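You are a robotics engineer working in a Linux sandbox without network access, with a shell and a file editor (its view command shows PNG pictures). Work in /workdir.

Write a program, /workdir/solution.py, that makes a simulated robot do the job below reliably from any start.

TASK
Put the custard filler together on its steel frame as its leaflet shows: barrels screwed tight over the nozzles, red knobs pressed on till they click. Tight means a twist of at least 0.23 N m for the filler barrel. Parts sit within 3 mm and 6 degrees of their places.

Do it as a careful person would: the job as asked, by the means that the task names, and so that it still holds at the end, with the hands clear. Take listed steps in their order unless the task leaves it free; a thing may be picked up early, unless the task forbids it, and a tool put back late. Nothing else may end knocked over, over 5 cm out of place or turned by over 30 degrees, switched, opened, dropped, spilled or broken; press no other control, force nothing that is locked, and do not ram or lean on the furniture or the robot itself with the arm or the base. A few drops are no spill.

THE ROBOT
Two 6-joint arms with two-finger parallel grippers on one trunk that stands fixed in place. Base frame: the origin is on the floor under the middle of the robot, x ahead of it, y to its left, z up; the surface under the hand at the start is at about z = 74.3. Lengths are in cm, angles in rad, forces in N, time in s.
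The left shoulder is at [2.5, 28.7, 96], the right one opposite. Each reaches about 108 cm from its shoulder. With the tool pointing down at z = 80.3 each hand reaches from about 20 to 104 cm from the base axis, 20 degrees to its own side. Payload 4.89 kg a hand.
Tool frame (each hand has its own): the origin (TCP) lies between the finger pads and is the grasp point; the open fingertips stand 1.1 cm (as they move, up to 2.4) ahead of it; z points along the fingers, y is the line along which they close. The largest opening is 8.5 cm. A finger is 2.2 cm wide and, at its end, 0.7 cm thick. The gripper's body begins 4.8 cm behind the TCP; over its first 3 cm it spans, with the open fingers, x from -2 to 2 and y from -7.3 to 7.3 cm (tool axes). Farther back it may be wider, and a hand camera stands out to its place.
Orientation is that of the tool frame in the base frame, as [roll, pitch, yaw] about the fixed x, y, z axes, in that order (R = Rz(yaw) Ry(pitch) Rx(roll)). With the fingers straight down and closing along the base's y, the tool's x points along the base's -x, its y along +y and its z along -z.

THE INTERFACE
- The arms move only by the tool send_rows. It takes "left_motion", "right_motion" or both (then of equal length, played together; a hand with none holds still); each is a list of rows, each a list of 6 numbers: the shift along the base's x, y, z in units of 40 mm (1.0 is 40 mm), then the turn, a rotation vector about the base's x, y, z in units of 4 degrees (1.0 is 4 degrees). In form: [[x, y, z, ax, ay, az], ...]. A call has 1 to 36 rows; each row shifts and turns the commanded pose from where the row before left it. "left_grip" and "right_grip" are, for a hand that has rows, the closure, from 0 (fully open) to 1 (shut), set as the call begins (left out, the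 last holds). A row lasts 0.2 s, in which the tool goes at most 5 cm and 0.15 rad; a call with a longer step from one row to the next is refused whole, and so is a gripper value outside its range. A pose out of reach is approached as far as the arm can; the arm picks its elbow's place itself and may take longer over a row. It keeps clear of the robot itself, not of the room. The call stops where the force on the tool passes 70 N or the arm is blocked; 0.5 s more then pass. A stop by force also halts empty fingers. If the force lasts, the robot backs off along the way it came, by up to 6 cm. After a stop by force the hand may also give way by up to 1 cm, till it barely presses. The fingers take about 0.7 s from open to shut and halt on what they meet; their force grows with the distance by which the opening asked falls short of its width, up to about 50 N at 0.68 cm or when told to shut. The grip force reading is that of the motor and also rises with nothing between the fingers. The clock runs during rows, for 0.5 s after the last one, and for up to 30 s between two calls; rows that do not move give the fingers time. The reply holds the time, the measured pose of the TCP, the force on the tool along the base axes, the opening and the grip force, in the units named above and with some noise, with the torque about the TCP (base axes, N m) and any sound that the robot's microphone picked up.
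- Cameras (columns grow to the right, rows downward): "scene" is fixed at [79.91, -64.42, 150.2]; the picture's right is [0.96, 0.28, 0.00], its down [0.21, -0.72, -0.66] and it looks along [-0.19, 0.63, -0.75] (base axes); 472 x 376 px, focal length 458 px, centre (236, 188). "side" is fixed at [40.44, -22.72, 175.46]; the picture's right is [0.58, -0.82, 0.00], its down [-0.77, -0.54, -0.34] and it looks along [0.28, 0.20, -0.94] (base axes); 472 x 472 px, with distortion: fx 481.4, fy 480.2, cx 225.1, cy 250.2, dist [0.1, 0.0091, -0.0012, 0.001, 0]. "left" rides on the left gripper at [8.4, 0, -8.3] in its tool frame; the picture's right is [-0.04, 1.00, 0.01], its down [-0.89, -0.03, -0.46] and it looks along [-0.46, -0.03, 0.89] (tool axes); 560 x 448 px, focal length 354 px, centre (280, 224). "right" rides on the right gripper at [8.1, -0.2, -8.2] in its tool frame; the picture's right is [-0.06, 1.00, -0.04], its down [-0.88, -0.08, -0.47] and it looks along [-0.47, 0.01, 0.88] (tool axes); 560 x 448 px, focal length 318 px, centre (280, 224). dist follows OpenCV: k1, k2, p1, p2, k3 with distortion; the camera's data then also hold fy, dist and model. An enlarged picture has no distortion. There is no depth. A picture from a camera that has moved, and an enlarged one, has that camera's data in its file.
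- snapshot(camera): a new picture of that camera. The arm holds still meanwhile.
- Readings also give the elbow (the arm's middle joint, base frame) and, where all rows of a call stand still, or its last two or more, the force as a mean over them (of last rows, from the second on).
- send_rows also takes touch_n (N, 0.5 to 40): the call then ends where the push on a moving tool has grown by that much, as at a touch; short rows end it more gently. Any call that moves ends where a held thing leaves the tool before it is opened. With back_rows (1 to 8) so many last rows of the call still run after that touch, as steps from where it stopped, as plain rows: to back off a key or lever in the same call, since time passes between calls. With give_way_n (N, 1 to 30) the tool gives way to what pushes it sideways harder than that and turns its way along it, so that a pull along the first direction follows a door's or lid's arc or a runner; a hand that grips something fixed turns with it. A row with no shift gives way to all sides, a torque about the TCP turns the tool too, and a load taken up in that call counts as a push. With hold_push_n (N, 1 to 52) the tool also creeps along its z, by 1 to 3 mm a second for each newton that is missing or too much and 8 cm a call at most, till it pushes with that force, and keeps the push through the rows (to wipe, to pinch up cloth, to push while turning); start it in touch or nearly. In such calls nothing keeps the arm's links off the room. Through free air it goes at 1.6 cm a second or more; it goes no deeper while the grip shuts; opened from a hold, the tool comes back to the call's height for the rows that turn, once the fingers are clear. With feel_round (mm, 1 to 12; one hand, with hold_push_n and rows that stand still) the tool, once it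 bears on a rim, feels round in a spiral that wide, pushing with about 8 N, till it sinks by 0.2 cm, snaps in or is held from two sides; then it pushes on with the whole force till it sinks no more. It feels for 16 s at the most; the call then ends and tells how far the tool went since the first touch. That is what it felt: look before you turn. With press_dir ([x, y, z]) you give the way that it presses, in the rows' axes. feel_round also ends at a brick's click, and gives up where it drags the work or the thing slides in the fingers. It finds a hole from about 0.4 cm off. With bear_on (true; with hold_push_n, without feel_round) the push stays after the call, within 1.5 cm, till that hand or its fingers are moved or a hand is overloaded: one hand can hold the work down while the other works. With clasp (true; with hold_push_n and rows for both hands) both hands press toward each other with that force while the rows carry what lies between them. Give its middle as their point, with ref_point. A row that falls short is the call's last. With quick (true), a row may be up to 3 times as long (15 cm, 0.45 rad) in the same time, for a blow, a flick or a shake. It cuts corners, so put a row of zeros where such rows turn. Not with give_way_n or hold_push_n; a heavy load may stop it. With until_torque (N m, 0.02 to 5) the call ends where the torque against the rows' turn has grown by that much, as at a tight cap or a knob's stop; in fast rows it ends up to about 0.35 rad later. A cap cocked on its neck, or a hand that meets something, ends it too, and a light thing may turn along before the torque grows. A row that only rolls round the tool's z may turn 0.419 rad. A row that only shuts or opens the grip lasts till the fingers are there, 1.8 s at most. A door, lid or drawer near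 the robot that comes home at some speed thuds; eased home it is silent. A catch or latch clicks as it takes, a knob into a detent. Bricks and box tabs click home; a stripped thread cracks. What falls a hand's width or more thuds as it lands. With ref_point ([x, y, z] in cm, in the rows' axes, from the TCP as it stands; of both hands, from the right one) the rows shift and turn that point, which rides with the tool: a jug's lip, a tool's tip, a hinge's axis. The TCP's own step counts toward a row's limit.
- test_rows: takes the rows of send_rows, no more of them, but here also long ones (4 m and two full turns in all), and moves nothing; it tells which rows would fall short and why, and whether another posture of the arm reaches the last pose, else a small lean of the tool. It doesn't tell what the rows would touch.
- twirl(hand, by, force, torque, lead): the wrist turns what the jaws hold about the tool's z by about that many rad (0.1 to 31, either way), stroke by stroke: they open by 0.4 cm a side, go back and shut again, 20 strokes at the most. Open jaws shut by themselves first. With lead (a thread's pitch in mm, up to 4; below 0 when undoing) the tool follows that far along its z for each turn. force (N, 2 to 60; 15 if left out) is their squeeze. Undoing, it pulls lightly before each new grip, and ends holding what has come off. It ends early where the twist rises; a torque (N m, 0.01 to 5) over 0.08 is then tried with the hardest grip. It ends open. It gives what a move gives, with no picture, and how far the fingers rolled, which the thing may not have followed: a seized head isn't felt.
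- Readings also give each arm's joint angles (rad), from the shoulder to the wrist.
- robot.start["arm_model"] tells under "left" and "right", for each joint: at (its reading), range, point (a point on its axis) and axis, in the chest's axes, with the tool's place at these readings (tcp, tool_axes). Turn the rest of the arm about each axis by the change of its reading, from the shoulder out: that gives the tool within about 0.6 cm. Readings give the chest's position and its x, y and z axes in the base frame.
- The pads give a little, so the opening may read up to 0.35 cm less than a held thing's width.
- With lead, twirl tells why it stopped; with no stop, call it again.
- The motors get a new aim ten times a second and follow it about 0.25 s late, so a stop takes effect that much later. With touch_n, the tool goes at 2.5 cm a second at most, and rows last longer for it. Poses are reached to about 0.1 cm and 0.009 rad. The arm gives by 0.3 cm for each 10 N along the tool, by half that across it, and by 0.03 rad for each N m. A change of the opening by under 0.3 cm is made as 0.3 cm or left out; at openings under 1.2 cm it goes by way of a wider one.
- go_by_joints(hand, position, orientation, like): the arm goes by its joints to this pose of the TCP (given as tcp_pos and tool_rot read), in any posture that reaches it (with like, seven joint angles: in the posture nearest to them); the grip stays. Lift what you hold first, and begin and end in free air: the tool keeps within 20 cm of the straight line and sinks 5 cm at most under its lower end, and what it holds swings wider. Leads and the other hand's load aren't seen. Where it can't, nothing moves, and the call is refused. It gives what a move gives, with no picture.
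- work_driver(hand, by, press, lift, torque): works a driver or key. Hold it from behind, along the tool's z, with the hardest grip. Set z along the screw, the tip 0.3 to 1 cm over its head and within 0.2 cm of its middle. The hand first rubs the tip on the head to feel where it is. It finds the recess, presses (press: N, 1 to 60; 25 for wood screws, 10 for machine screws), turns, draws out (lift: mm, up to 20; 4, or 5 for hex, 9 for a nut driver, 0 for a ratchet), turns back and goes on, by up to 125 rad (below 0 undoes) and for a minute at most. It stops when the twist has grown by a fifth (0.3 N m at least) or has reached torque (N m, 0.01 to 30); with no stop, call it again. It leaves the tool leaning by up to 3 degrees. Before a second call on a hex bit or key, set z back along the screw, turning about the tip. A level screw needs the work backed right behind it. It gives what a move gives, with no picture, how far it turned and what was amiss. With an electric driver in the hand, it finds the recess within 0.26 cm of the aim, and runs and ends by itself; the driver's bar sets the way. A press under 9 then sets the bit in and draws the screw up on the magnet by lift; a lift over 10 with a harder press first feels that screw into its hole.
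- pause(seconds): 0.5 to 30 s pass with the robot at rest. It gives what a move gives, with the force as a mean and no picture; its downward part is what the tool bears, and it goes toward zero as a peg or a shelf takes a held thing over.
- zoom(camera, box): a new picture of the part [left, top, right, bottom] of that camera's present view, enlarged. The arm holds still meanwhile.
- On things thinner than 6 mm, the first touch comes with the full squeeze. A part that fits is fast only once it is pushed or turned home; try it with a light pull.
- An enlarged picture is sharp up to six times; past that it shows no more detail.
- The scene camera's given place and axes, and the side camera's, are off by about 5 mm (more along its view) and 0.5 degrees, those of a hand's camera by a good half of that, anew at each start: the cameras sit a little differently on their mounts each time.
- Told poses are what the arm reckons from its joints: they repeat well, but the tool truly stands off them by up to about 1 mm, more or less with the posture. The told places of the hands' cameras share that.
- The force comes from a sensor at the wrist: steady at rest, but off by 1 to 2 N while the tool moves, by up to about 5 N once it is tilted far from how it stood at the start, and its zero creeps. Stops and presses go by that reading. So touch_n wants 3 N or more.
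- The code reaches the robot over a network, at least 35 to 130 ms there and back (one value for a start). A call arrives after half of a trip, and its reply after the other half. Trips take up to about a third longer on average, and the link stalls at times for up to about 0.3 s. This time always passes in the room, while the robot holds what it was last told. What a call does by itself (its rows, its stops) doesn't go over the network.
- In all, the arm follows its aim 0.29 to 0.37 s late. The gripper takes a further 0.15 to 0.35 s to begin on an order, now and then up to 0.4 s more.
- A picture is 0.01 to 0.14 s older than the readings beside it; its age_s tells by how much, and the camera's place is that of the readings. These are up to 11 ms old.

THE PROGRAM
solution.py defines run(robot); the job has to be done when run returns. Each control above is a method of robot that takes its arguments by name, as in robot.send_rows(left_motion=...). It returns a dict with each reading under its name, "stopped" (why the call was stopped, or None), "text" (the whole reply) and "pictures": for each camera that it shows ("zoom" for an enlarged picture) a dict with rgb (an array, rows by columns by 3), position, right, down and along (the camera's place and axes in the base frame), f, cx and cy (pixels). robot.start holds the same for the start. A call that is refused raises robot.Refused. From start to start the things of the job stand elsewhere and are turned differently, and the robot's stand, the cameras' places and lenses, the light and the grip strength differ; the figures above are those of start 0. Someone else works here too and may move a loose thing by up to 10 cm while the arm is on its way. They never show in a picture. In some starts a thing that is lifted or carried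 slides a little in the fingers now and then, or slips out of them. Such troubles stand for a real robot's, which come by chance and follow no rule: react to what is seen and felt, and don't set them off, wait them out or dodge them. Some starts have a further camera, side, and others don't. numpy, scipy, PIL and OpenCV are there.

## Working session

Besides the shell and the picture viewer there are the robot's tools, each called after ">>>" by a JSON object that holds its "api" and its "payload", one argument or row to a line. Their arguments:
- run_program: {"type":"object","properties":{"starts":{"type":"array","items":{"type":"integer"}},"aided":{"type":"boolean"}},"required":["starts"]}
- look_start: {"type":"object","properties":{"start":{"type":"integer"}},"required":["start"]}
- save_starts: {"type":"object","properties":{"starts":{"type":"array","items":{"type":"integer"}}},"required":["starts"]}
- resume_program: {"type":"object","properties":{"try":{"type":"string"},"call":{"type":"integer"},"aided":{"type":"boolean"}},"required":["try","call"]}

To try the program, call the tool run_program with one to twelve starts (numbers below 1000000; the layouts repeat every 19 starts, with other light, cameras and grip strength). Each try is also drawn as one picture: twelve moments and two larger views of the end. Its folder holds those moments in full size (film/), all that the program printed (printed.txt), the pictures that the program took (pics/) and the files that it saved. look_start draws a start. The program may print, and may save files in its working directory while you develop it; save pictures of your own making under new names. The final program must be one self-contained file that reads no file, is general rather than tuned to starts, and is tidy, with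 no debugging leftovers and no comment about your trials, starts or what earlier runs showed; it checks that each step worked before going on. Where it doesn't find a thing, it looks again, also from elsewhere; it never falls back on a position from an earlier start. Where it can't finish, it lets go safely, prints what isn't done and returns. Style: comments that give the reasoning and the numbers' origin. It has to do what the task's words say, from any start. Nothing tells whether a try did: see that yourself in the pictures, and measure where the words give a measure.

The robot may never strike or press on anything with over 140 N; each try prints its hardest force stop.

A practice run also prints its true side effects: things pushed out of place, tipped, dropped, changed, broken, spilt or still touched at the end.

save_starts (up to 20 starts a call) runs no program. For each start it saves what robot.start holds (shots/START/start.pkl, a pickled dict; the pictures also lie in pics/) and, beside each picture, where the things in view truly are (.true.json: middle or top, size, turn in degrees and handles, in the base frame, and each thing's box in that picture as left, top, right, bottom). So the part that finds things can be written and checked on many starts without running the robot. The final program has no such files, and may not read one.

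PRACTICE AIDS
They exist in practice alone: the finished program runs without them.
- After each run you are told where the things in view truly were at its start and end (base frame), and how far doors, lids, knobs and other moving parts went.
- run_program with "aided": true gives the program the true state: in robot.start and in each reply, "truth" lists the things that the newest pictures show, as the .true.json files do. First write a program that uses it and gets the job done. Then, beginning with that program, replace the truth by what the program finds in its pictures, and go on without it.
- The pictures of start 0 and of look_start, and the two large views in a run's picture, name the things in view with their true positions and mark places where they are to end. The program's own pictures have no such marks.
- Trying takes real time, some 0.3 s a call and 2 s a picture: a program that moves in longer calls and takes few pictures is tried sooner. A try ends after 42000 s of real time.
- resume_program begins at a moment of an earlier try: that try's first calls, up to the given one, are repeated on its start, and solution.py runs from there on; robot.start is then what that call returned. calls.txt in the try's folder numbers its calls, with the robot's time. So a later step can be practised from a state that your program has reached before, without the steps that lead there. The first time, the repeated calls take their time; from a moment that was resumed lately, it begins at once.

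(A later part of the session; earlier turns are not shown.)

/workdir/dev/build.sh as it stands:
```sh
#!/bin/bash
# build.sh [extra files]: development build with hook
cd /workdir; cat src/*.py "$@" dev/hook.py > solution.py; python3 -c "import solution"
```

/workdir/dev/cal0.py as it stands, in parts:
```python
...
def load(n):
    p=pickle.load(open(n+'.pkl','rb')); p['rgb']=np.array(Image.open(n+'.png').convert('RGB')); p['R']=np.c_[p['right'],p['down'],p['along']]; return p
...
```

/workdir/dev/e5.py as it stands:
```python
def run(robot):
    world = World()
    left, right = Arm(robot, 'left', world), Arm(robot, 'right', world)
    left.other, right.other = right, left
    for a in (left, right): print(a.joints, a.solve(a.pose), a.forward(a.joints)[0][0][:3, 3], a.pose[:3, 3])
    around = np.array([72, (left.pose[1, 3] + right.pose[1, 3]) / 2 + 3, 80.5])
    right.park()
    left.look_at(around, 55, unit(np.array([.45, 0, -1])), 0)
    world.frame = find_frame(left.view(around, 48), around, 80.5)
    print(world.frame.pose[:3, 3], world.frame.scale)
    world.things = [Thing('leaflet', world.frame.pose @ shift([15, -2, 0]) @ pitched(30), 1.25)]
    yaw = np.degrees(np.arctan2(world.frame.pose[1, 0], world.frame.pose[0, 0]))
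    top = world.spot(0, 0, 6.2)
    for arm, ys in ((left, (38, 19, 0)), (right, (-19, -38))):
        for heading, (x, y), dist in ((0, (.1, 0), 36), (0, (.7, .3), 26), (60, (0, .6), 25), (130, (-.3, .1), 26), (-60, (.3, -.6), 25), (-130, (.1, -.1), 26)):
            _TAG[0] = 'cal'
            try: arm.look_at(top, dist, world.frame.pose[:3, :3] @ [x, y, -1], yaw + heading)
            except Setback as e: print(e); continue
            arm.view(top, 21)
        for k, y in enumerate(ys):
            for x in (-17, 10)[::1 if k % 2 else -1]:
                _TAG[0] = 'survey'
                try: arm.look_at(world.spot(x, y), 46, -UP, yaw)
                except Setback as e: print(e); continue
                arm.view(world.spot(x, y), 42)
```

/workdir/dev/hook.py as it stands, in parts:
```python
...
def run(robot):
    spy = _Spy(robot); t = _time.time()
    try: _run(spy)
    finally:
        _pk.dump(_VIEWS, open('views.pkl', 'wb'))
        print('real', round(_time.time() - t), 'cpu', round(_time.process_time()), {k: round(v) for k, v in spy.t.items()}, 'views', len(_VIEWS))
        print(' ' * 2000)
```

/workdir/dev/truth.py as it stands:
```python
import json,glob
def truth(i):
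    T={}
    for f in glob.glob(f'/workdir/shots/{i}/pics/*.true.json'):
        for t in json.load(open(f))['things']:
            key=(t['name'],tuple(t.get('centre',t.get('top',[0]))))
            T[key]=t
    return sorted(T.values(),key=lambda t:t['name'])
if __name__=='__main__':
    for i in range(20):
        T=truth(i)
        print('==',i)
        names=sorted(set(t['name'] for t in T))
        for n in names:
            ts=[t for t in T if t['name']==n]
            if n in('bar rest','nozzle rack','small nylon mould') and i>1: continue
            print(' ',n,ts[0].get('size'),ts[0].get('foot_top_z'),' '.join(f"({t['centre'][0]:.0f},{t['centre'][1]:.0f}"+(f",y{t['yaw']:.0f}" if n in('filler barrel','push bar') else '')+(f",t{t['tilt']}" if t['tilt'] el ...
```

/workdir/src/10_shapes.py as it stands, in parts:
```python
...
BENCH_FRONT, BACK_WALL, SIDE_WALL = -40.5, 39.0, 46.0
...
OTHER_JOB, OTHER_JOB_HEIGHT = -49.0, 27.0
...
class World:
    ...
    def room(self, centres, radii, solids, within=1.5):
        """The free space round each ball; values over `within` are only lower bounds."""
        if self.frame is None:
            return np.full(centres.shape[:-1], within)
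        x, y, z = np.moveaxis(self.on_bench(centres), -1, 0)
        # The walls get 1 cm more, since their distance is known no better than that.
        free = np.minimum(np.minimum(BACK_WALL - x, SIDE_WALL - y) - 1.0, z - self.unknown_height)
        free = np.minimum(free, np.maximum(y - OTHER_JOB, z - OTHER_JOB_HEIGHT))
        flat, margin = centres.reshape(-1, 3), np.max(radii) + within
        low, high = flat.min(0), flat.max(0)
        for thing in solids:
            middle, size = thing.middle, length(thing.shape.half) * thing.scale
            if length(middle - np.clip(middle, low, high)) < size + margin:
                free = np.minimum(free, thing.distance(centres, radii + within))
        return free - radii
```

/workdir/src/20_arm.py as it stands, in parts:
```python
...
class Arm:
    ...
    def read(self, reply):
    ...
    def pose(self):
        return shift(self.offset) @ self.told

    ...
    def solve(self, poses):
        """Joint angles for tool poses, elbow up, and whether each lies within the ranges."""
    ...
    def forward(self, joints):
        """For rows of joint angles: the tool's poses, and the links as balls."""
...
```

View /workdir/pics/m1.png

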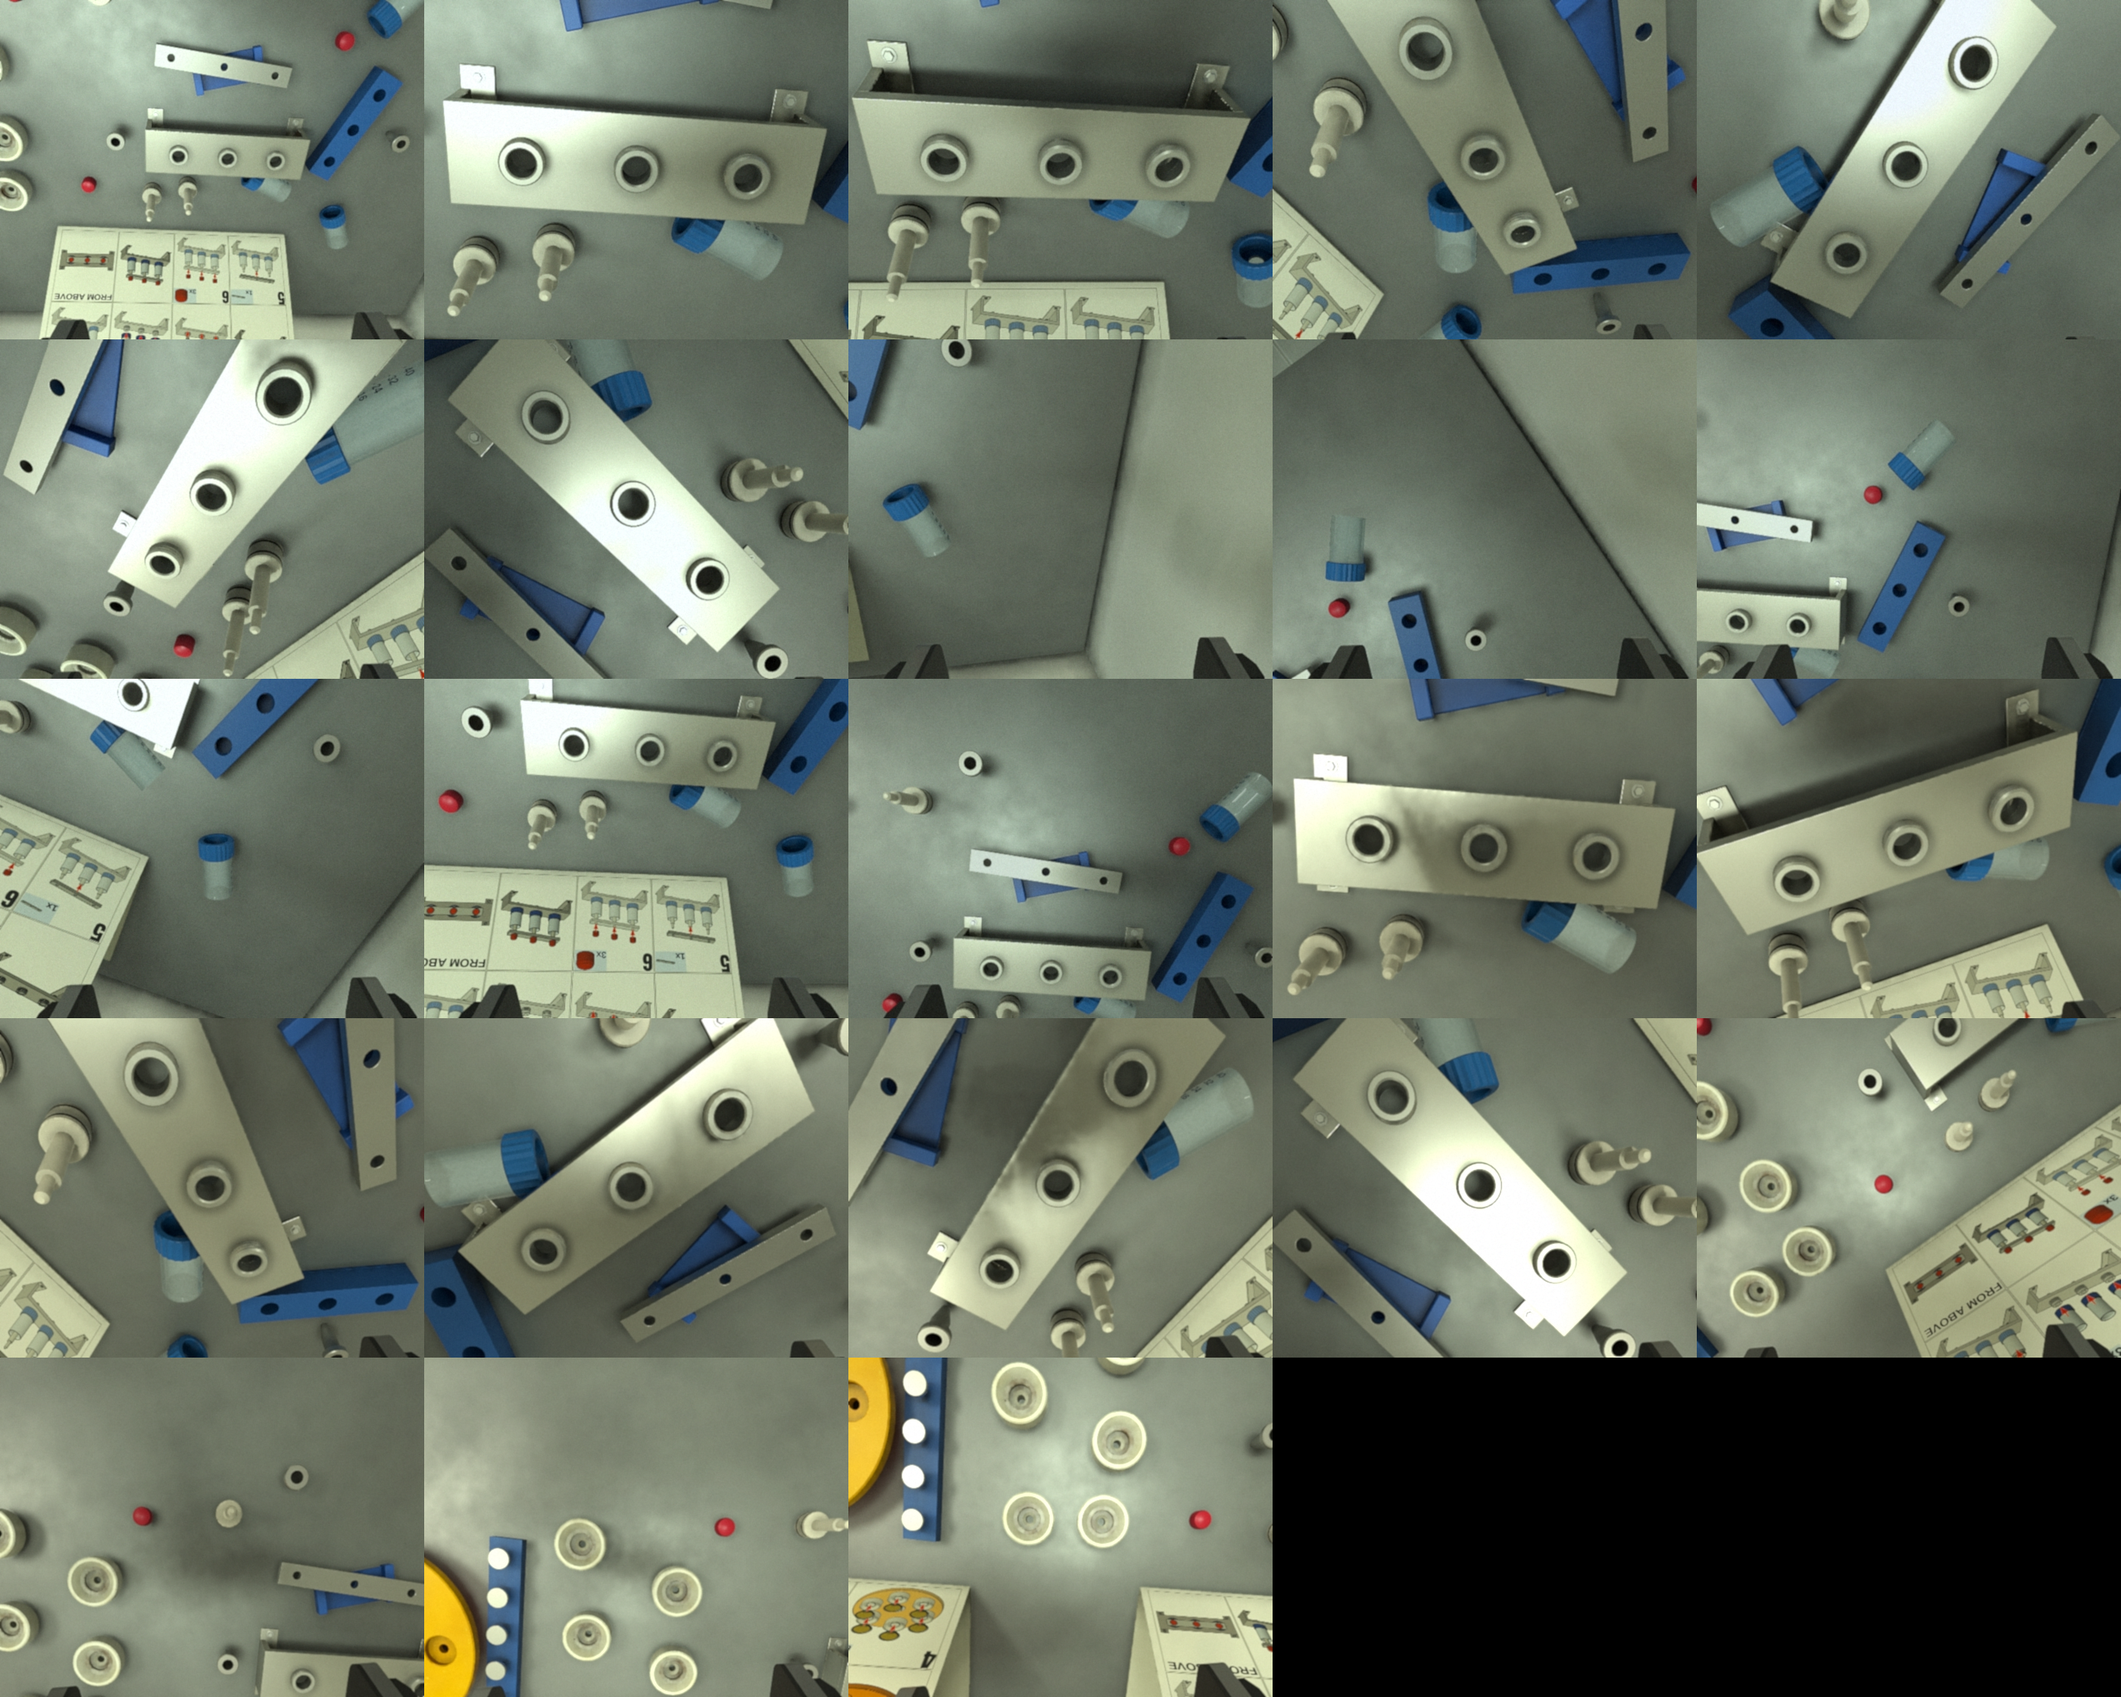

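>>> {"api": "run_program", "payload": {
  "starts": [1,2,3,4,5,6,7,8,9],
  "aided": true
}}

```text
start 1: the program ran to its end; ended at 55 s after 43 calls; force stops 0; side effects: none; picture: runs/009_start1/film.png
truly, at the start (base frame, cm): push bar middle [66.4, 1.8, 76.5], turned -121.0 degrees; steel nozzle middle [67.8, 35.6, 76.7], turned -41.0 degrees; white piston middle [87.1, 20.8, 79.2], turned -179.0 degrees; steel nozzle middle [67.6, 16.2, 76.7], turned -175.0 degrees; white piston middle [74.6, -11.6, 79.2], turned -60.0 degrees; steel nozzle middle [60.1, 23.8, 76.7], turned -52.0 degrees; white piston middle [51.0, -3.7, 79.2], turned -19.0 degrees; filler barrel middle [56.0, 2.8, 76.5], turned -50.0 degrees; red knob middle [63.8, -11.9, 75.4], turned 4.0 degrees; filler barrel middle [85.7, 7.4, 76.5], turned -2.0 degrees; red knob middle [78.1, -14.9, 75.4], turned -178.0 degrees; filler barrel middle [97.3, 42.4, 76.5], turned -10.0 degrees; red knob middle [88.1, -8.3, 75.4], turned 67.0 degrees; small nylon mould middle [59.0, -24.8, 76.2], turned -108.0 degrees; small nylon mould middle [68.0, -22.3, 76.2], turned -102.0 degrees; small nylon mould middle [61.1, -34.3, 76.2], turned -85.0 degrees
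truly, at the end (base frame, cm): push bar middle [66.4, 1.8, 76.5], turned -121.0 degrees; steel nozzle middle [67.8, 35.6, 76.7], turned -41.0 degrees; white piston middle [87.1, 20.8, 79.2], turned -179.0 degrees; steel nozzle middle [67.6, 16.2, 76.7], turned -175.0 degrees; white piston middle [74.6, -11.6, 79.2], turned -60.0 degrees; steel nozzle middle [60.1, 23.8, 76.7], turned -52.0 degrees; white piston middle [51.0, -3.7, 79.2], turned -19.0 degrees; filler barrel middle [56.0, 2.8, 76.5], turned -50.0 degrees; red knob middle [63.8, -11.9, 75.4], turned 4.0 degrees; filler barrel middle [85.7, 7.4, 76.5], turned -2.0 degrees; red knob middle [78.1, -14.9, 75.4], turned -178.0 degrees; filler barrel middle [97.3, 42.4, 76.5], turned -10.0 degrees; red knob middle [88.1, -8.3, 75.4], turned 67.0 degrees
 0.26]), np.True_) [ 53.92 -15.5  106.29] [ 53.93 -15.46 106.35]
[77.05  9.35 74.18] 1.02
the right camera can't get a view
the right camera can't get a view
the right camera can't get a view
the right camera can't get a view
the right camera can't get a view
the right camera can't get a view
the right camera can't get a view
the right camera can't get a view
the right camera can't get a view
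the right camera can't get a view
real 53 cpu 3 {'test_rows': 3, 'send_rows': 35, 'zoom': 12} views 13

start 2: the program ran to its end; ended at 60 s after 43 calls; force stops 0; side effects: none; picture: runs/009_start2/film.png
truly, at the start (base frame, cm): push bar middle [50.5, 30.1, 75.6], turned -76.0 degrees; steel nozzle middle [75.2, 52.9, 76.1], turned -70.0 degrees; white piston middle [59.2, 29.4, 78.6], turned -120.0 degrees; steel nozzle middle [40.8, 18.6, 76.1], turned 42.0 degrees; white piston middle [76.0, 31.7, 78.6], turned 64.0 degrees; steel nozzle middle [41.6, 51.9, 76.1], turned -31.0 degrees; white piston middle [72.0, 35.2, 78.6], turned 51.0 degrees; filler barrel middle [58.4, 57.9, 75.9], turned -72.0 degrees; red knob middle [54.4, 13.3, 74.8], turned 86.0 degrees; filler barrel middle [67.2, 66.5, 75.9], turned -85.0 degrees; red knob middle [59.0, 18.2, 74.8], turned 146.0 degrees; filler barrel middle [83.1, 57.5, 75.9], turned 86.0 degrees; red knob middle [71.0, 13.8, 74.8], turned 34.0 degrees; small nylon mould middle [48.8, -3.0, 75.3], turned -109.0 degrees; small nylon mould middle [67.4, -7.9, 75.3], turned -48.0 degrees; nozzle rack middle [67.3, 46.3, 75.3], turned -95.0 degrees
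truly, at the end (base frame, cm): push bar middle [50.5, 30.1, 75.6], turned -76.0 degrees; steel nozzle middle [75.2, 52.9, 76.1], turned -70.0 degrees; white piston middle [59.2, 29.4, 78.6], turned -120.0 degrees; steel nozzle middle [40.8, 18.6, 76.1], turned 42.0 degrees; white piston middle [76.0, 31.7, 78.6], turned 64.0 degrees; steel nozzle middle [41.6, 51.9, 76.1], turned -31.0 degrees; white piston middle [72.0, 35.2, 78.6], turned 51.0 degrees; filler barrel middle [58.4, 57.9, 75.9], turned -72.0 degrees; red knob middle [54.4, 13.3, 74.8], turned 86.0 degrees; filler barrel middle [67.2, 66.5, 75.9], turned -85.0 degrees; red knob middle [59.0, 18.2, 74.8], turned 146.0 degrees; filler barrel middle [83.1, 57.5, 75.9], turned 86.0 degrees; red knob middle [71.0, 13.8, 74.8], turned 34.0 degrees
 0.5 ]), np.True_) [ 56.01   0.86 103.48] [ 56.03   0.82 103.4 ]
[65.8  29.53 74.05] 1.04
the right camera can't get a view
the right camera can't get a view
the right camera can't get a view
the right camera can't get a view
the right camera can't get a view
the right camera can't get a view
the right camera can't get a view
the right camera can't get a view
the right camera can't get a view
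the right camera can't get a view
real 56 cpu 3 {'test_rows': 3, 'send_rows': 40, 'zoom': 11} views 13

start 3: the program ran to its end; ended at 59 s after 43 calls; force stops 0; side effects: none; picture: runs/009_start3/film.png
truly, at the start (base frame, cm): push bar middle [59.4, 31.8, 76.1], turned -85.0 degrees; steel nozzle middle [45.1, 37.2, 76.4], turned 77.0 degrees; white piston middle [77.3, 31.9, 78.9], turned 159.0 degrees; steel nozzle middle [72.1, 32.0, 76.4], turned 26.0 degrees; white piston middle [78.7, 40.4, 78.9], turned -84.0 degrees; steel nozzle middle [65.2, 62.1, 76.4], turned 66.0 degrees; white piston middle [76.5, 25.3, 78.9], turned -171.0 degrees; filler barrel middle [56.8, 58.4, 76.2], turned 62.0 degrees; red knob middle [65.3, 16.1, 75.1], turned -7.0 degrees; filler barrel middle [40.6, 26.1, 76.2], turned -106.0 degrees; red knob middle [73.7, 9.7, 75.1], turned 92.0 degrees; filler barrel middle [40.3, 50.4, 76.2], turned -127.0 degrees; red knob middle [52.6, 7.3, 75.1], turned -117.0 degrees; small nylon mould middle [63.5, 2.2, 75.7], turned -67.0 degrees; small nylon mould middle [70.8, -1.8, 75.7], turned -82.0 degrees; small nylon mould middle [60.5, -16.0, 75.7], turned -133.0 degrees
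truly, at the end (base frame, cm): push bar middle [59.4, 31.8, 76.1], turned -85.0 degrees; steel nozzle middle [45.1, 37.2, 76.4], turned 77.0 degrees; white piston middle [77.3, 31.9, 78.9], turned 159.0 degrees; steel nozzle middle [72.1, 32.0, 76.4], turned 26.0 degrees; white piston middle [78.7, 40.4, 78.9], turned -84.0 degrees; steel nozzle middle [65.2, 62.1, 76.4], turned 66.0 degrees; white piston middle [76.5, 25.3, 78.9], turned -171.0 degrees; filler barrel middle [56.8, 58.4, 76.2], turned 62.0 degrees; red knob middle [65.3, 16.1, 75.1], turned -7.0 degrees; filler barrel middle [40.6, 26.1, 76.2], turned -106.0 degrees; red knob middle [73.7, 9.7, 75.1], turned 92.0 degrees; filler barrel middle [40.3, 50.4, 76.2], turned -127.0 degrees; red knob middle [52.6, 7.3, 75.1], turned -117.0 degrees
 0.4 ]), np.True_) [ 62.57  -3.47 100.49] [ 62.52  -3.47 100.39]
[65.2  31.89 74.05] 1.04
the right camera can't get a view
the right camera can't get a view
the right camera can't get a view
the right camera can't get a view
the right camera can't get a view
the right camera can't get a view
the right camera can't get a view
the right camera can't get a view
the right camera can't get a view
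the right camera can't get a view
real 57 cpu 3 {'test_rows': 4, 'send_rows': 38, 'zoom': 13} views 13

start 4: the program ran to its end; ended at 58 s after 43 calls; force stops 0; side effects: none; picture: runs/009_start4/film.png
truly, at the start (base frame, cm): push bar middle [57.7, 35.8, 75.1], turned 87.0 degrees; steel nozzle middle [55.6, 62.3, 75.4], turned 147.0 degrees; white piston middle [48.4, 29.7, 77.8], turned 21.0 degrees; steel nozzle middle [59.6, 73.5, 75.4], turned -21.0 degrees; white piston middle [73.2, 14.1, 77.8], turned 6.0 degrees; steel nozzle middle [74.8, 36.5, 75.4], turned -129.0 degrees; white piston middle [53.9, 4.8, 77.8], turned -118.0 degrees; filler barrel middle [44.7, 50.9, 75.2], turned -80.0 degrees; red knob middle [41.5, 25.3, 74.1], turned -161.0 degrees; filler barrel middle [38.7, 63.6, 75.2], turned -84.0 degrees; red knob middle [50.4, 20.1, 74.1], turned 27.0 degrees; filler barrel middle [47.8, 36.6, 75.2], turned 26.0 degrees; red knob middle [59.7, 20.1, 74.1], turned -160.0 degrees; nozzle rack middle [61.5, 56.8, 74.6], turned -63.0 degrees; bar rest middle [56.9, 37.8, 73.8], turned -77.0 degrees; small nylon mould middle [60.2, 0.7, 74.9], turned -126.0 degrees
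truly, at the end (base frame, cm): push bar middle [57.7, 35.8, 75.1], turned 87.0 degrees; steel nozzle middle [55.6, 62.3, 75.4], turned 147.0 degrees; white piston middle [48.4, 29.7, 77.8], turned 21.0 degrees; steel nozzle middle [59.6, 73.5, 75.4], turned -21.0 degrees; white piston middle [73.2, 14.1, 77.8], turned 6.0 degrees; steel nozzle middle [74.8, 36.5, 75.4], turned -129.0 degrees; white piston middle [53.9, 4.8, 77.8], turned -118.0 degrees; filler barrel middle [44.7, 50.9, 75.2], turned -80.0 degrees; red knob middle [41.5, 25.3, 74.1], turned -161.0 degrees; filler barrel middle [38.7, 63.6, 75.2], turned -84.0 degrees; red knob middle [50.4, 20.1, 74.1], turned 27.0 degrees; filler barrel middle [47.8, 36.6, 75.2], turned 26.0 degrees; red knob middle [59.7, 20.1, 74.1], turned -160.0 degrees
, 0.6 ]), np.True_) [ 47.38   2.18 110.25] [ 47.36   2.15 110.29]
[69.25 34.81 74.3 ] 1.0
the right camera can't get a view
the right camera can't get a view
the right camera can't get a view
the right camera can't get a view
the right camera can't get a view
the right camera can't get a view
the right camera can't get a view
the right camera can't get a view
the right camera can't get a view
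the right camera can't get a view
real 54 cpu 3 {'test_rows': 3, 'send_rows': 38, 'zoom': 11} views 13

start 5: the program ran to its end; ended at 56 s after 43 calls; force stops 0; side effects: none; picture: runs/009_start5/film.png
truly, at the start (base frame, cm): push bar middle [50.1, 10.8, 76.4], turned -92.0 degrees; steel nozzle middle [50.3, 48.7, 76.8], turned -172.0 degrees; white piston middle [66.7, -1.4, 79.3], turned 82.0 degrees; steel nozzle middle [59.9, 23.0, 76.9], turned -8.0 degrees; white piston middle [60.2, 13.8, 79.3], turned 23.0 degrees; steel nozzle middle [60.6, 34.3, 76.8], turned 146.0 degrees; white piston middle [71.8, 4.0, 79.3], turned 99.0 degrees; filler barrel middle [65.7, 53.4, 76.6], turned -164.0 degrees; red knob middle [58.8, -0.7, 75.5], turned -87.0 degrees; filler barrel middle [74.1, 23.6, 76.6], turned -6.0 degrees; red knob middle [79.3, -3.1, 75.5], turned -170.0 degrees; filler barrel middle [38.3, 38.5, 76.6], turned -156.0 degrees; red knob middle [68.9, 13.5, 75.5], turned 162.0 degrees; nozzle rack middle [62.8, 38.8, 76.1], turned -62.0 degrees; small nylon mould middle [63.3, -13.9, 76.1], turned -32.0 degrees; small nylon mould middle [48.6, -17.5, 76.1], turned -124.0 degrees
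truly, at the end (base frame, cm): push bar middle [50.1, 10.8, 76.4], turned -92.0 degrees; steel nozzle middle [50.3, 48.7, 76.8], turned -172.0 degrees; white piston middle [66.7, -1.4, 79.3], turned 82.0 degrees; steel nozzle middle [59.9, 23.0, 76.9], turned -8.0 degrees; white piston middle [60.2, 13.8, 79.3], turned 23.0 degrees; steel nozzle middle [60.6, 34.3, 76.8], turned 146.0 degrees; white piston middle [71.8, 4.0, 79.3], turned 99.0 degrees; filler barrel middle [65.7, 53.4, 76.6], turned -164.0 degrees; red knob middle [58.8, -0.7, 75.5], turned -87.0 degrees; filler barrel middle [74.1, 23.6, 76.6], turned -6.0 degrees; red knob middle [79.3, -3.1, 75.5], turned -170.0 degrees; filler barrel middle [38.3, 38.5, 76.6], turned -156.0 degrees; red knob middle [68.9, 13.5, 75.5], turned 162.0 degrees
 0.34]), np.True_) [ 55.14 -10.24 111.18] [ 55.11 -10.23 111.16]
[65.2  16.81 73.93] 1.06
the right camera can't get a view
the right camera can't get a view
the right camera can't get a view
the right camera can't get a view
the right camera can't get a view
the right camera can't get a view
the right camera can't get a view
the right camera can't get a view
the right camera can't get a view
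the right camera can't get a view
real 56 cpu 4 {'test_rows': 3, 'send_rows': 38, 'zoom': 12} views 13

start 6: the program ran to its end; ended at 99 s after 73 calls; force stops 0; side effects: none; picture: runs/009_start6/film.png
truly, at the start (base frame, cm): push bar middle [62.3, -5.2, 75.0], turned 73.0 degrees; steel nozzle middle [84.2, 31.4, 75.4], turned 10.0 degrees; white piston middle [56.5, 6.5, 77.9], turned 176.0 degrees; steel nozzle middle [85.5, 5.0, 75.4], turned 91.0 degrees; white piston middle [76.6, -11.4, 77.9], turned -137.0 degrees; steel nozzle middle [76.6, -4.2, 75.4], turned 64.0 degrees; white piston middle [62.5, -25.8, 77.9], turned 87.0 degrees; filler barrel middle [55.0, 15.1, 75.2], turned -116.0 degrees; red knob middle [65.2, -21.4, 74.1], turned 84.0 degrees; filler barrel middle [51.9, 25.8, 75.2], turned 24.0 degrees; red knob middle [51.8, -17.4, 74.1], turned 170.0 degrees; filler barrel middle [94.6, 25.1, 75.2], turned -119.0 degrees; red knob middle [84.6, -1.0, 74.1], turned 71.0 degrees; small nylon mould middle [63.5, -35.7, 74.8], turned -72.0 degrees; small nylon mould middle [48.1, -33.2, 74.8], turned -121.0 degrees; small nylon mould middle [59.8, -43.9, 74.8], turned -147.0 degrees
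truly, at the end (base frame, cm): push bar middle [62.3, -5.2, 75.0], turned 73.0 degrees; steel nozzle middle [84.2, 31.4, 75.4], turned 10.0 degrees; white piston middle [56.5, 6.5, 77.9], turned 176.0 degrees; steel nozzle middle [85.5, 5.0, 75.4], turned 91.0 degrees; white piston middle [76.6, -11.4, 77.9], turned -137.0 degrees; steel nozzle middle [76.6, -4.2, 75.4], turned 64.0 degrees; white piston middle [62.5, -25.8, 77.9], turned 87.0 degrees; filler barrel middle [55.0, 15.1, 75.2], turned -116.0 degrees; red knob middle [65.2, -21.4, 74.1], turned 84.0 degrees; filler barrel middle [51.9, 25.8, 75.2], turned 24.0 degrees; red knob middle [51.8, -17.4, 74.1], turned 170.0 degrees; filler barrel middle [94.6, 25.1, 75.2], turned -119.0 degrees; red knob middle [84.6, -1.0, 74.1], turned 71.0 degrees; small nylon mould middle [74.3, -42.9, 74.8], turned -105.0 degrees; small nylon mould middle [67.4, -50.4, 74.8], turned -123.0 degrees; steel ejector pin middle [71.5, -59.8, 75.4], turned -103.0 degrees
[ 0.1  -0.06  1.75  1.69  1.57  0.1 ] (array([ 0.1 , -0.06,  1.75,  1.69,  1.57,  0.1 ]), np.True_) [ 50.68  24.01 109.71] [ 50.71  24.01 109.73]
[0.05 0.16 1.52 1.68 1.57 0.05] (array([0.05, 0.16, 1.52, 1.68, 1.57, 0.05]), np.True_) [ 60.91 -25.62 109.65] [ 60.88 -25.61 109.66]
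[71.5  -3.4  74.18] 1.02
real 84 cpu 2 {'test_rows': 5, 'send_rows': 65, 'zoom': 13} views 23

start 7: the program ran to its end; ended at 54 s after 43 calls; force stops 0; side effects: none; picture: runs/009_start7/film.png
truly, at the start (base frame, cm): push bar middle [69.4, 16.3, 76.4], turned -88.0 degrees; steel nozzle middle [58.5, 3.6, 76.7], turned -177.0 degrees; white piston middle [79.4, 9.6, 79.2], turned -14.0 degrees; steel nozzle middle [62.1, 7.5, 76.7], turned 83.0 degrees; white piston middle [58.2, 11.5, 79.2], turned 110.0 degrees; steel nozzle middle [89.2, 26.7, 76.7], turned -64.0 degrees; white piston middle [55.1, 0.5, 79.2], turned 98.0 degrees; filler barrel middle [74.9, 42.9, 76.5], turned -91.0 degrees; red knob middle [79.6, -0.9, 75.3], turned -77.0 degrees; filler barrel middle [51.2, 24.0, 76.5], turned -42.0 degrees; red knob middle [85.9, 12.4, 75.3], turned 159.0 degrees; filler barrel middle [92.2, 48.8, 76.5], turned -157.0 degrees; red knob middle [59.2, -5.1, 75.3], turned 102.0 degrees; nozzle rack middle [72.4, 32.8, 75.9], turned -102.0 degrees; small nylon mould middle [60.2, -13.1, 75.9], turned -96.0 degrees; small nylon mould middle [54.2, -29.8, 75.9], turned -118.0 degrees
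truly, at the end (base frame, cm): push bar middle [69.4, 16.3, 76.4], turned -88.0 degrees; steel nozzle middle [58.5, 3.6, 76.7], turned -177.0 degrees; white piston middle [79.4, 9.6, 79.2], turned -14.0 degrees; steel nozzle middle [62.1, 7.5, 76.7], turned 83.0 degrees; white piston middle [58.2, 11.5, 79.2], turned 110.0 degrees; steel nozzle middle [89.2, 26.7, 76.7], turned -64.0 degrees; white piston middle [55.1, 0.5, 79.2], turned 98.0 degrees; filler barrel middle [74.9, 42.9, 76.5], turned -91.0 degrees; red knob middle [79.6, -0.9, 75.3], turned -77.0 degrees; filler barrel middle [51.2, 24.0, 76.5], turned -42.0 degrees; red knob middle [85.9, 12.4, 75.3], turned 159.0 degrees; filler barrel middle [92.2, 48.8, 76.5], turned -157.0 degrees; red knob middle [59.2, -5.1, 75.3], turned 102.0 degrees
 0.22]), np.True_) [ 53.13 -17.84 107.51] [ 53.1  -17.87 107.46]
[75.4  15.91 73.8 ] 1.08
the right camera can't get a view
the right camera can't get a view
the right camera can't get a view
the right camera can't get a view
the right camera can't get a view
the right camera can't get a view
the right camera can't get a view
the right camera can't get a view
the right camera can't get a view
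the right camera can't get a view
real 53 cpu 3 {'test_rows': 3, 'send_rows': 38, 'zoom': 10} views 13

start 8: the program ran to its end; ended at 54 s after 43 calls; force stops 0; side effects: none; picture: runs/009_start8/film.png
truly, at the start (base frame, cm): push bar middle [74.1, 5.3, 75.3], turned 91.0 degrees; steel nozzle middle [93.2, 24.8, 75.7], turned -100.0 degrees; white piston middle [91.2, -1.6, 78.2], turned -130.0 degrees; steel nozzle middle [63.2, 39.0, 75.7], turned -65.0 degrees; white piston middle [93.8, 5.5, 78.2], turned 153.0 degrees; steel nozzle middle [77.1, 32.4, 75.7], turned 45.0 degrees; white piston middle [89.3, -10.7, 78.2], turned -44.0 degrees; filler barrel middle [104.9, 37.0, 75.5], turned -1.0 degrees; red knob middle [69.8, -9.9, 74.4], turned 162.0 degrees; filler barrel middle [65.3, 9.6, 75.5], turned 83.0 degrees; red knob middle [68.8, -18.0, 74.4], turned -6.0 degrees; filler barrel middle [56.3, 28.6, 75.5], turned 176.0 degrees; red knob middle [78.8, -13.2, 74.4], turned 161.0 degrees; nozzle rack middle [76.8, 23.6, 74.9], turned -78.0 degrees; small nylon mould middle [66.2, -25.4, 75.1], turned -131.0 degrees; small nylon mould middle [64.8, -33.9, 75.1], turned -69.0 degrees
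truly, at the end (base frame, cm): push bar middle [74.1, 5.3, 75.3], turned 91.0 degrees; steel nozzle middle [93.2, 24.8, 75.7], turned -100.0 degrees; white piston middle [91.2, -1.6, 78.2], turned -130.0 degrees; steel nozzle middle [63.2, 39.0, 75.7], turned -65.0 degrees; white piston middle [93.8, 5.5, 78.2], turned 153.0 degrees; steel nozzle middle [77.1, 32.4, 75.7], turned 45.0 degrees; white piston middle [89.3, -10.7, 78.2], turned -44.0 degrees; filler barrel middle [104.9, 37.0, 75.5], turned -1.0 degrees; red knob middle [69.8, -9.9, 74.4], turned 162.0 degrees; filler barrel middle [65.3, 9.6, 75.5], turned 83.0 degrees; red knob middle [68.8, -18.0, 74.4], turned -6.0 degrees; filler barrel middle [56.3, 28.6, 75.5], turned 176.0 degrees; red knob middle [78.8, -13.2, 74.4], turned 161.0 degrees
 0.29]), np.True_) [ 54.46 -13.5  106.25] [ 54.42 -13.47 106.2 ]
[81.4   7.6  74.05] 1.04
the right camera can't get a view
the right camera can't get a view
the right camera can't get a view
the right camera can't get a view
the right camera can't get a view
the right camera can't get a view
the right camera can't get a view
the right camera can't get a view
the right camera can't get a view
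the right camera can't get a view
real 52 cpu 3 {'test_rows': 2, 'send_rows': 37, 'zoom': 10} views 13

start 9: the program ran to its end; ended at 58 s after 43 calls; force stops 0; side effects: none; picture: runs/009_start9/film.png
truly, at the start (base frame, cm): push bar middle [51.0, 23.0, 75.9], turned -71.0 degrees; steel nozzle middle [42.7, 42.6, 76.3], turned 169.0 degrees; white piston middle [60.7, 26.9, 78.8], turned 1.0 degrees; steel nozzle middle [54.9, 51.4, 76.3], turned 150.0 degrees; white piston middle [83.5, 9.0, 78.8], turned -81.0 degrees; steel nozzle middle [82.4, 62.9, 76.3], turned -101.0 degrees; white piston middle [75.6, 37.1, 78.8], turned -72.0 degrees; filler barrel middle [40.8, 61.5, 76.1], turned -90.0 degrees; red knob middle [56.7, 29.2, 75.0], turned -171.0 degrees; filler barrel middle [79.3, 22.4, 76.1], turned 139.0 degrees; red knob middle [75.0, 10.3, 75.0], turned -139.0 degrees; filler barrel middle [52.9, 61.3, 76.1], turned 92.0 degrees; red knob middle [42.4, 26.0, 75.0], turned -124.0 degrees; nozzle rack middle [56.5, 45.6, 75.5], turned -66.0 degrees; small nylon mould middle [63.0, -3.3, 75.6], turned -125.0 degrees; bar rest middle [49.8, 24.7, 74.6], turned -102.0 degrees
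truly, at the end (base frame, cm): push bar middle [51.0, 23.0, 75.9], turned -71.0 degrees; steel nozzle middle [42.7, 42.6, 76.3], turned 169.0 degrees; white piston middle [60.7, 26.9, 78.8], turned 1.0 degrees; steel nozzle middle [54.9, 51.4, 76.3], turned 150.0 degrees; white piston middle [83.5, 9.0, 78.8], turned -81.0 degrees; steel nozzle middle [82.4, 62.9, 76.3], turned -101.0 degrees; white piston middle [75.6, 37.1, 78.8], turned -72.0 degrees; filler barrel middle [40.8, 61.5, 76.1], turned -90.0 degrees; red knob middle [56.7, 29.2, 75.0], turned -171.0 degrees; filler barrel middle [79.3, 22.4, 76.1], turned 139.0 degrees; red knob middle [75.0, 10.3, 75.0], turned -139.0 degrees; filler barrel middle [52.9, 61.3, 76.1], turned 92.0 degrees; red knob middle [42.4, 26.0, 75.0], turned -124.0 degrees
 0.62]), np.True_) [ 47.23   4.18 110.45] [ 47.22   4.18 110.52]
[67.6  30.9  74.05] 1.04
the right camera can't get a view
the right camera can't get a view
the right camera can't get a view
the right camera can't get a view
the right camera can't get a view
the right camera can't get a view
the right camera can't get a view
the right camera can't get a view
the right camera can't get a view
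the right camera can't get a view
real 57 cpu 3 {'test_rows': 3, 'send_rows': 39, 'zoom': 12} views 13
```

```bash
cd /workdir && tail -4 runs/009_start1/trace.txt | cut -c1-300; tail -3 runs/009_start2/trace.txt | cut -c1-300;  sed -n 42,45p runs/009_start6/trace.txt | cut -c1-300; grep -L "every row" runs/009*/trace.txt; grep -h test_rows runs/009*/trace.txt | grep -v "every row" | head
```

```text
40 run/look_at/go send_rows {'left_motion': 10} 50.9 [65.47, 10.86, 110.39] 8.52 0.1 [-0.2, 0.2, 0.7] [0.01, -0.05, 0.01] []
41 <module>/run/run/view zoom {'camera': 'left', 'box': [88, 0, 474, 308]}       ['1.45 times; it has an f, cx and cy of its own']
42 look_at/park/go/can_follow test_rows {'left_motion': 14}       ['every row is in reach']
43 look_at/park/go send_rows {'left_motion': 14} 54.5 [26.0, 25.98, 136.01] 8.52 0.2 [-0.4, 0.2, 0.7] [-0.02, -0.05, 0.0] []
41 <module>/run/run/view zoom {'camera': 'left', 'box': [110, 20, 450, 292]}       ['1.65 times; it has an f, cx and cy of its own']
42 look_at/park/go/can_follow test_rows {'left_motion': 12}       ['every row is in reach']
43 look_at/park/go send_rows {'left_motion': 12} 59.6 [25.95, 26.0, 136.02] 8.51 0.1 [0.9, 0.0, 0.1] [0.05, 0.11, 0.0] []
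42 look_at/park/go/can_follow test_rows {'left_motion': 15}       ['every row is in reach']
43 look_at/park/go send_rows {'left_motion': 15} 57.7 [25.93, 25.97, 135.92] 8.52 0.0 [0.8, -0.3, 0.2] [0.04, 0.13, 0.0] []
44 run/look_at/go/can_follow test_rows {'right_motion': 17}       ['every row is in reach']
45 run/look_at/go send_rows {'right_motion': 20} 62.6 [73.12, -6.03, 107.68] 8.52 0.0 [-0.3, -0.4, -0.1] [0.05, -0.06, 0.02] []
```

```bash
cd /workdir && python3 - <<'E'
s=open('src/10_shapes.py').read()
s=s.replace("""        free = np.minimum(free, np.maximum(y - OTHER_JOB, z - OTHER_JOB_HEIGHT))
""","""        free = np.minimum(free, np.max([BENCH_FRONT - x, y - OTHER_JOB, z - OTHER_JOB_HEIGHT], 0))
""")
open('src/10_shapes.py','w').write(s)
s=open('dev/e5.py').read()
s=s.replace("    for a in (left, right): print(a.joints, a.solve(a.pose), a.forward(a.joints)[0][0][:3, 3], a.pose[:3, 3])\n","")
open('dev/e5.py','w').write(s)
s=open('dev/hook.py').read()
s=s.replace("        print(' ' * 2000)\n","")
open('dev/hook.py','w').write(s)
E
dev/build.sh dev/e5.py
python3 - <<'E'
import sys,pickle,numpy as np
sys.path.insert(0,'/workdir/dev')
from truth import truth
F=pickle.load(open('/workdir/dev/frames.pkl','rb'))
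R={}
for i in range(19):
    x,y,yaw,z,s=F[i]
    if abs(yaw)>1: a=np.radians(yaw)
    else: a=yaw
    for t in truth(i):
        d=np.array(t['centre'][:2])-[x,y]
        R.setdefault(t['name'],[]).append([d[0]*np.cos(a)+d[1]*np.sin(a),-d[0]*np.sin(a)+d[1]*np.cos(a)])
print(F[0],F[1])
for k,v in R.items(): print(k,len(v),np.min(v,0).round(0),np.max(v,0).round(0))
E
```

```text
(np.float64(73.2), np.float64(-5.399999999999999), np.float64(-0.2530727415391778), 74.3, 1.0) (np.float64(76.0), np.float64(9.399999999999999), np.float64(-0.05235987755982989), 74.4, 1.010928961748634)
bar rest 5 [-18.  -2.] [-10.   5.]
filler barrel 57 [-28. -11.] [20. 37.]
nozzle rack 12 [-8. 14.] [ 1. 23.]
push bar 19 [-18.  -8.] [-6.  4.]
red knob 57 [-28. -29.] [15. 15.]
small nylon mould 40 [-17. -47.] [  3. -28.]
steel nozzle 57 [-25. -24.] [23. 40.]
white piston 57 [-26. -28.] [18. 12.]
```

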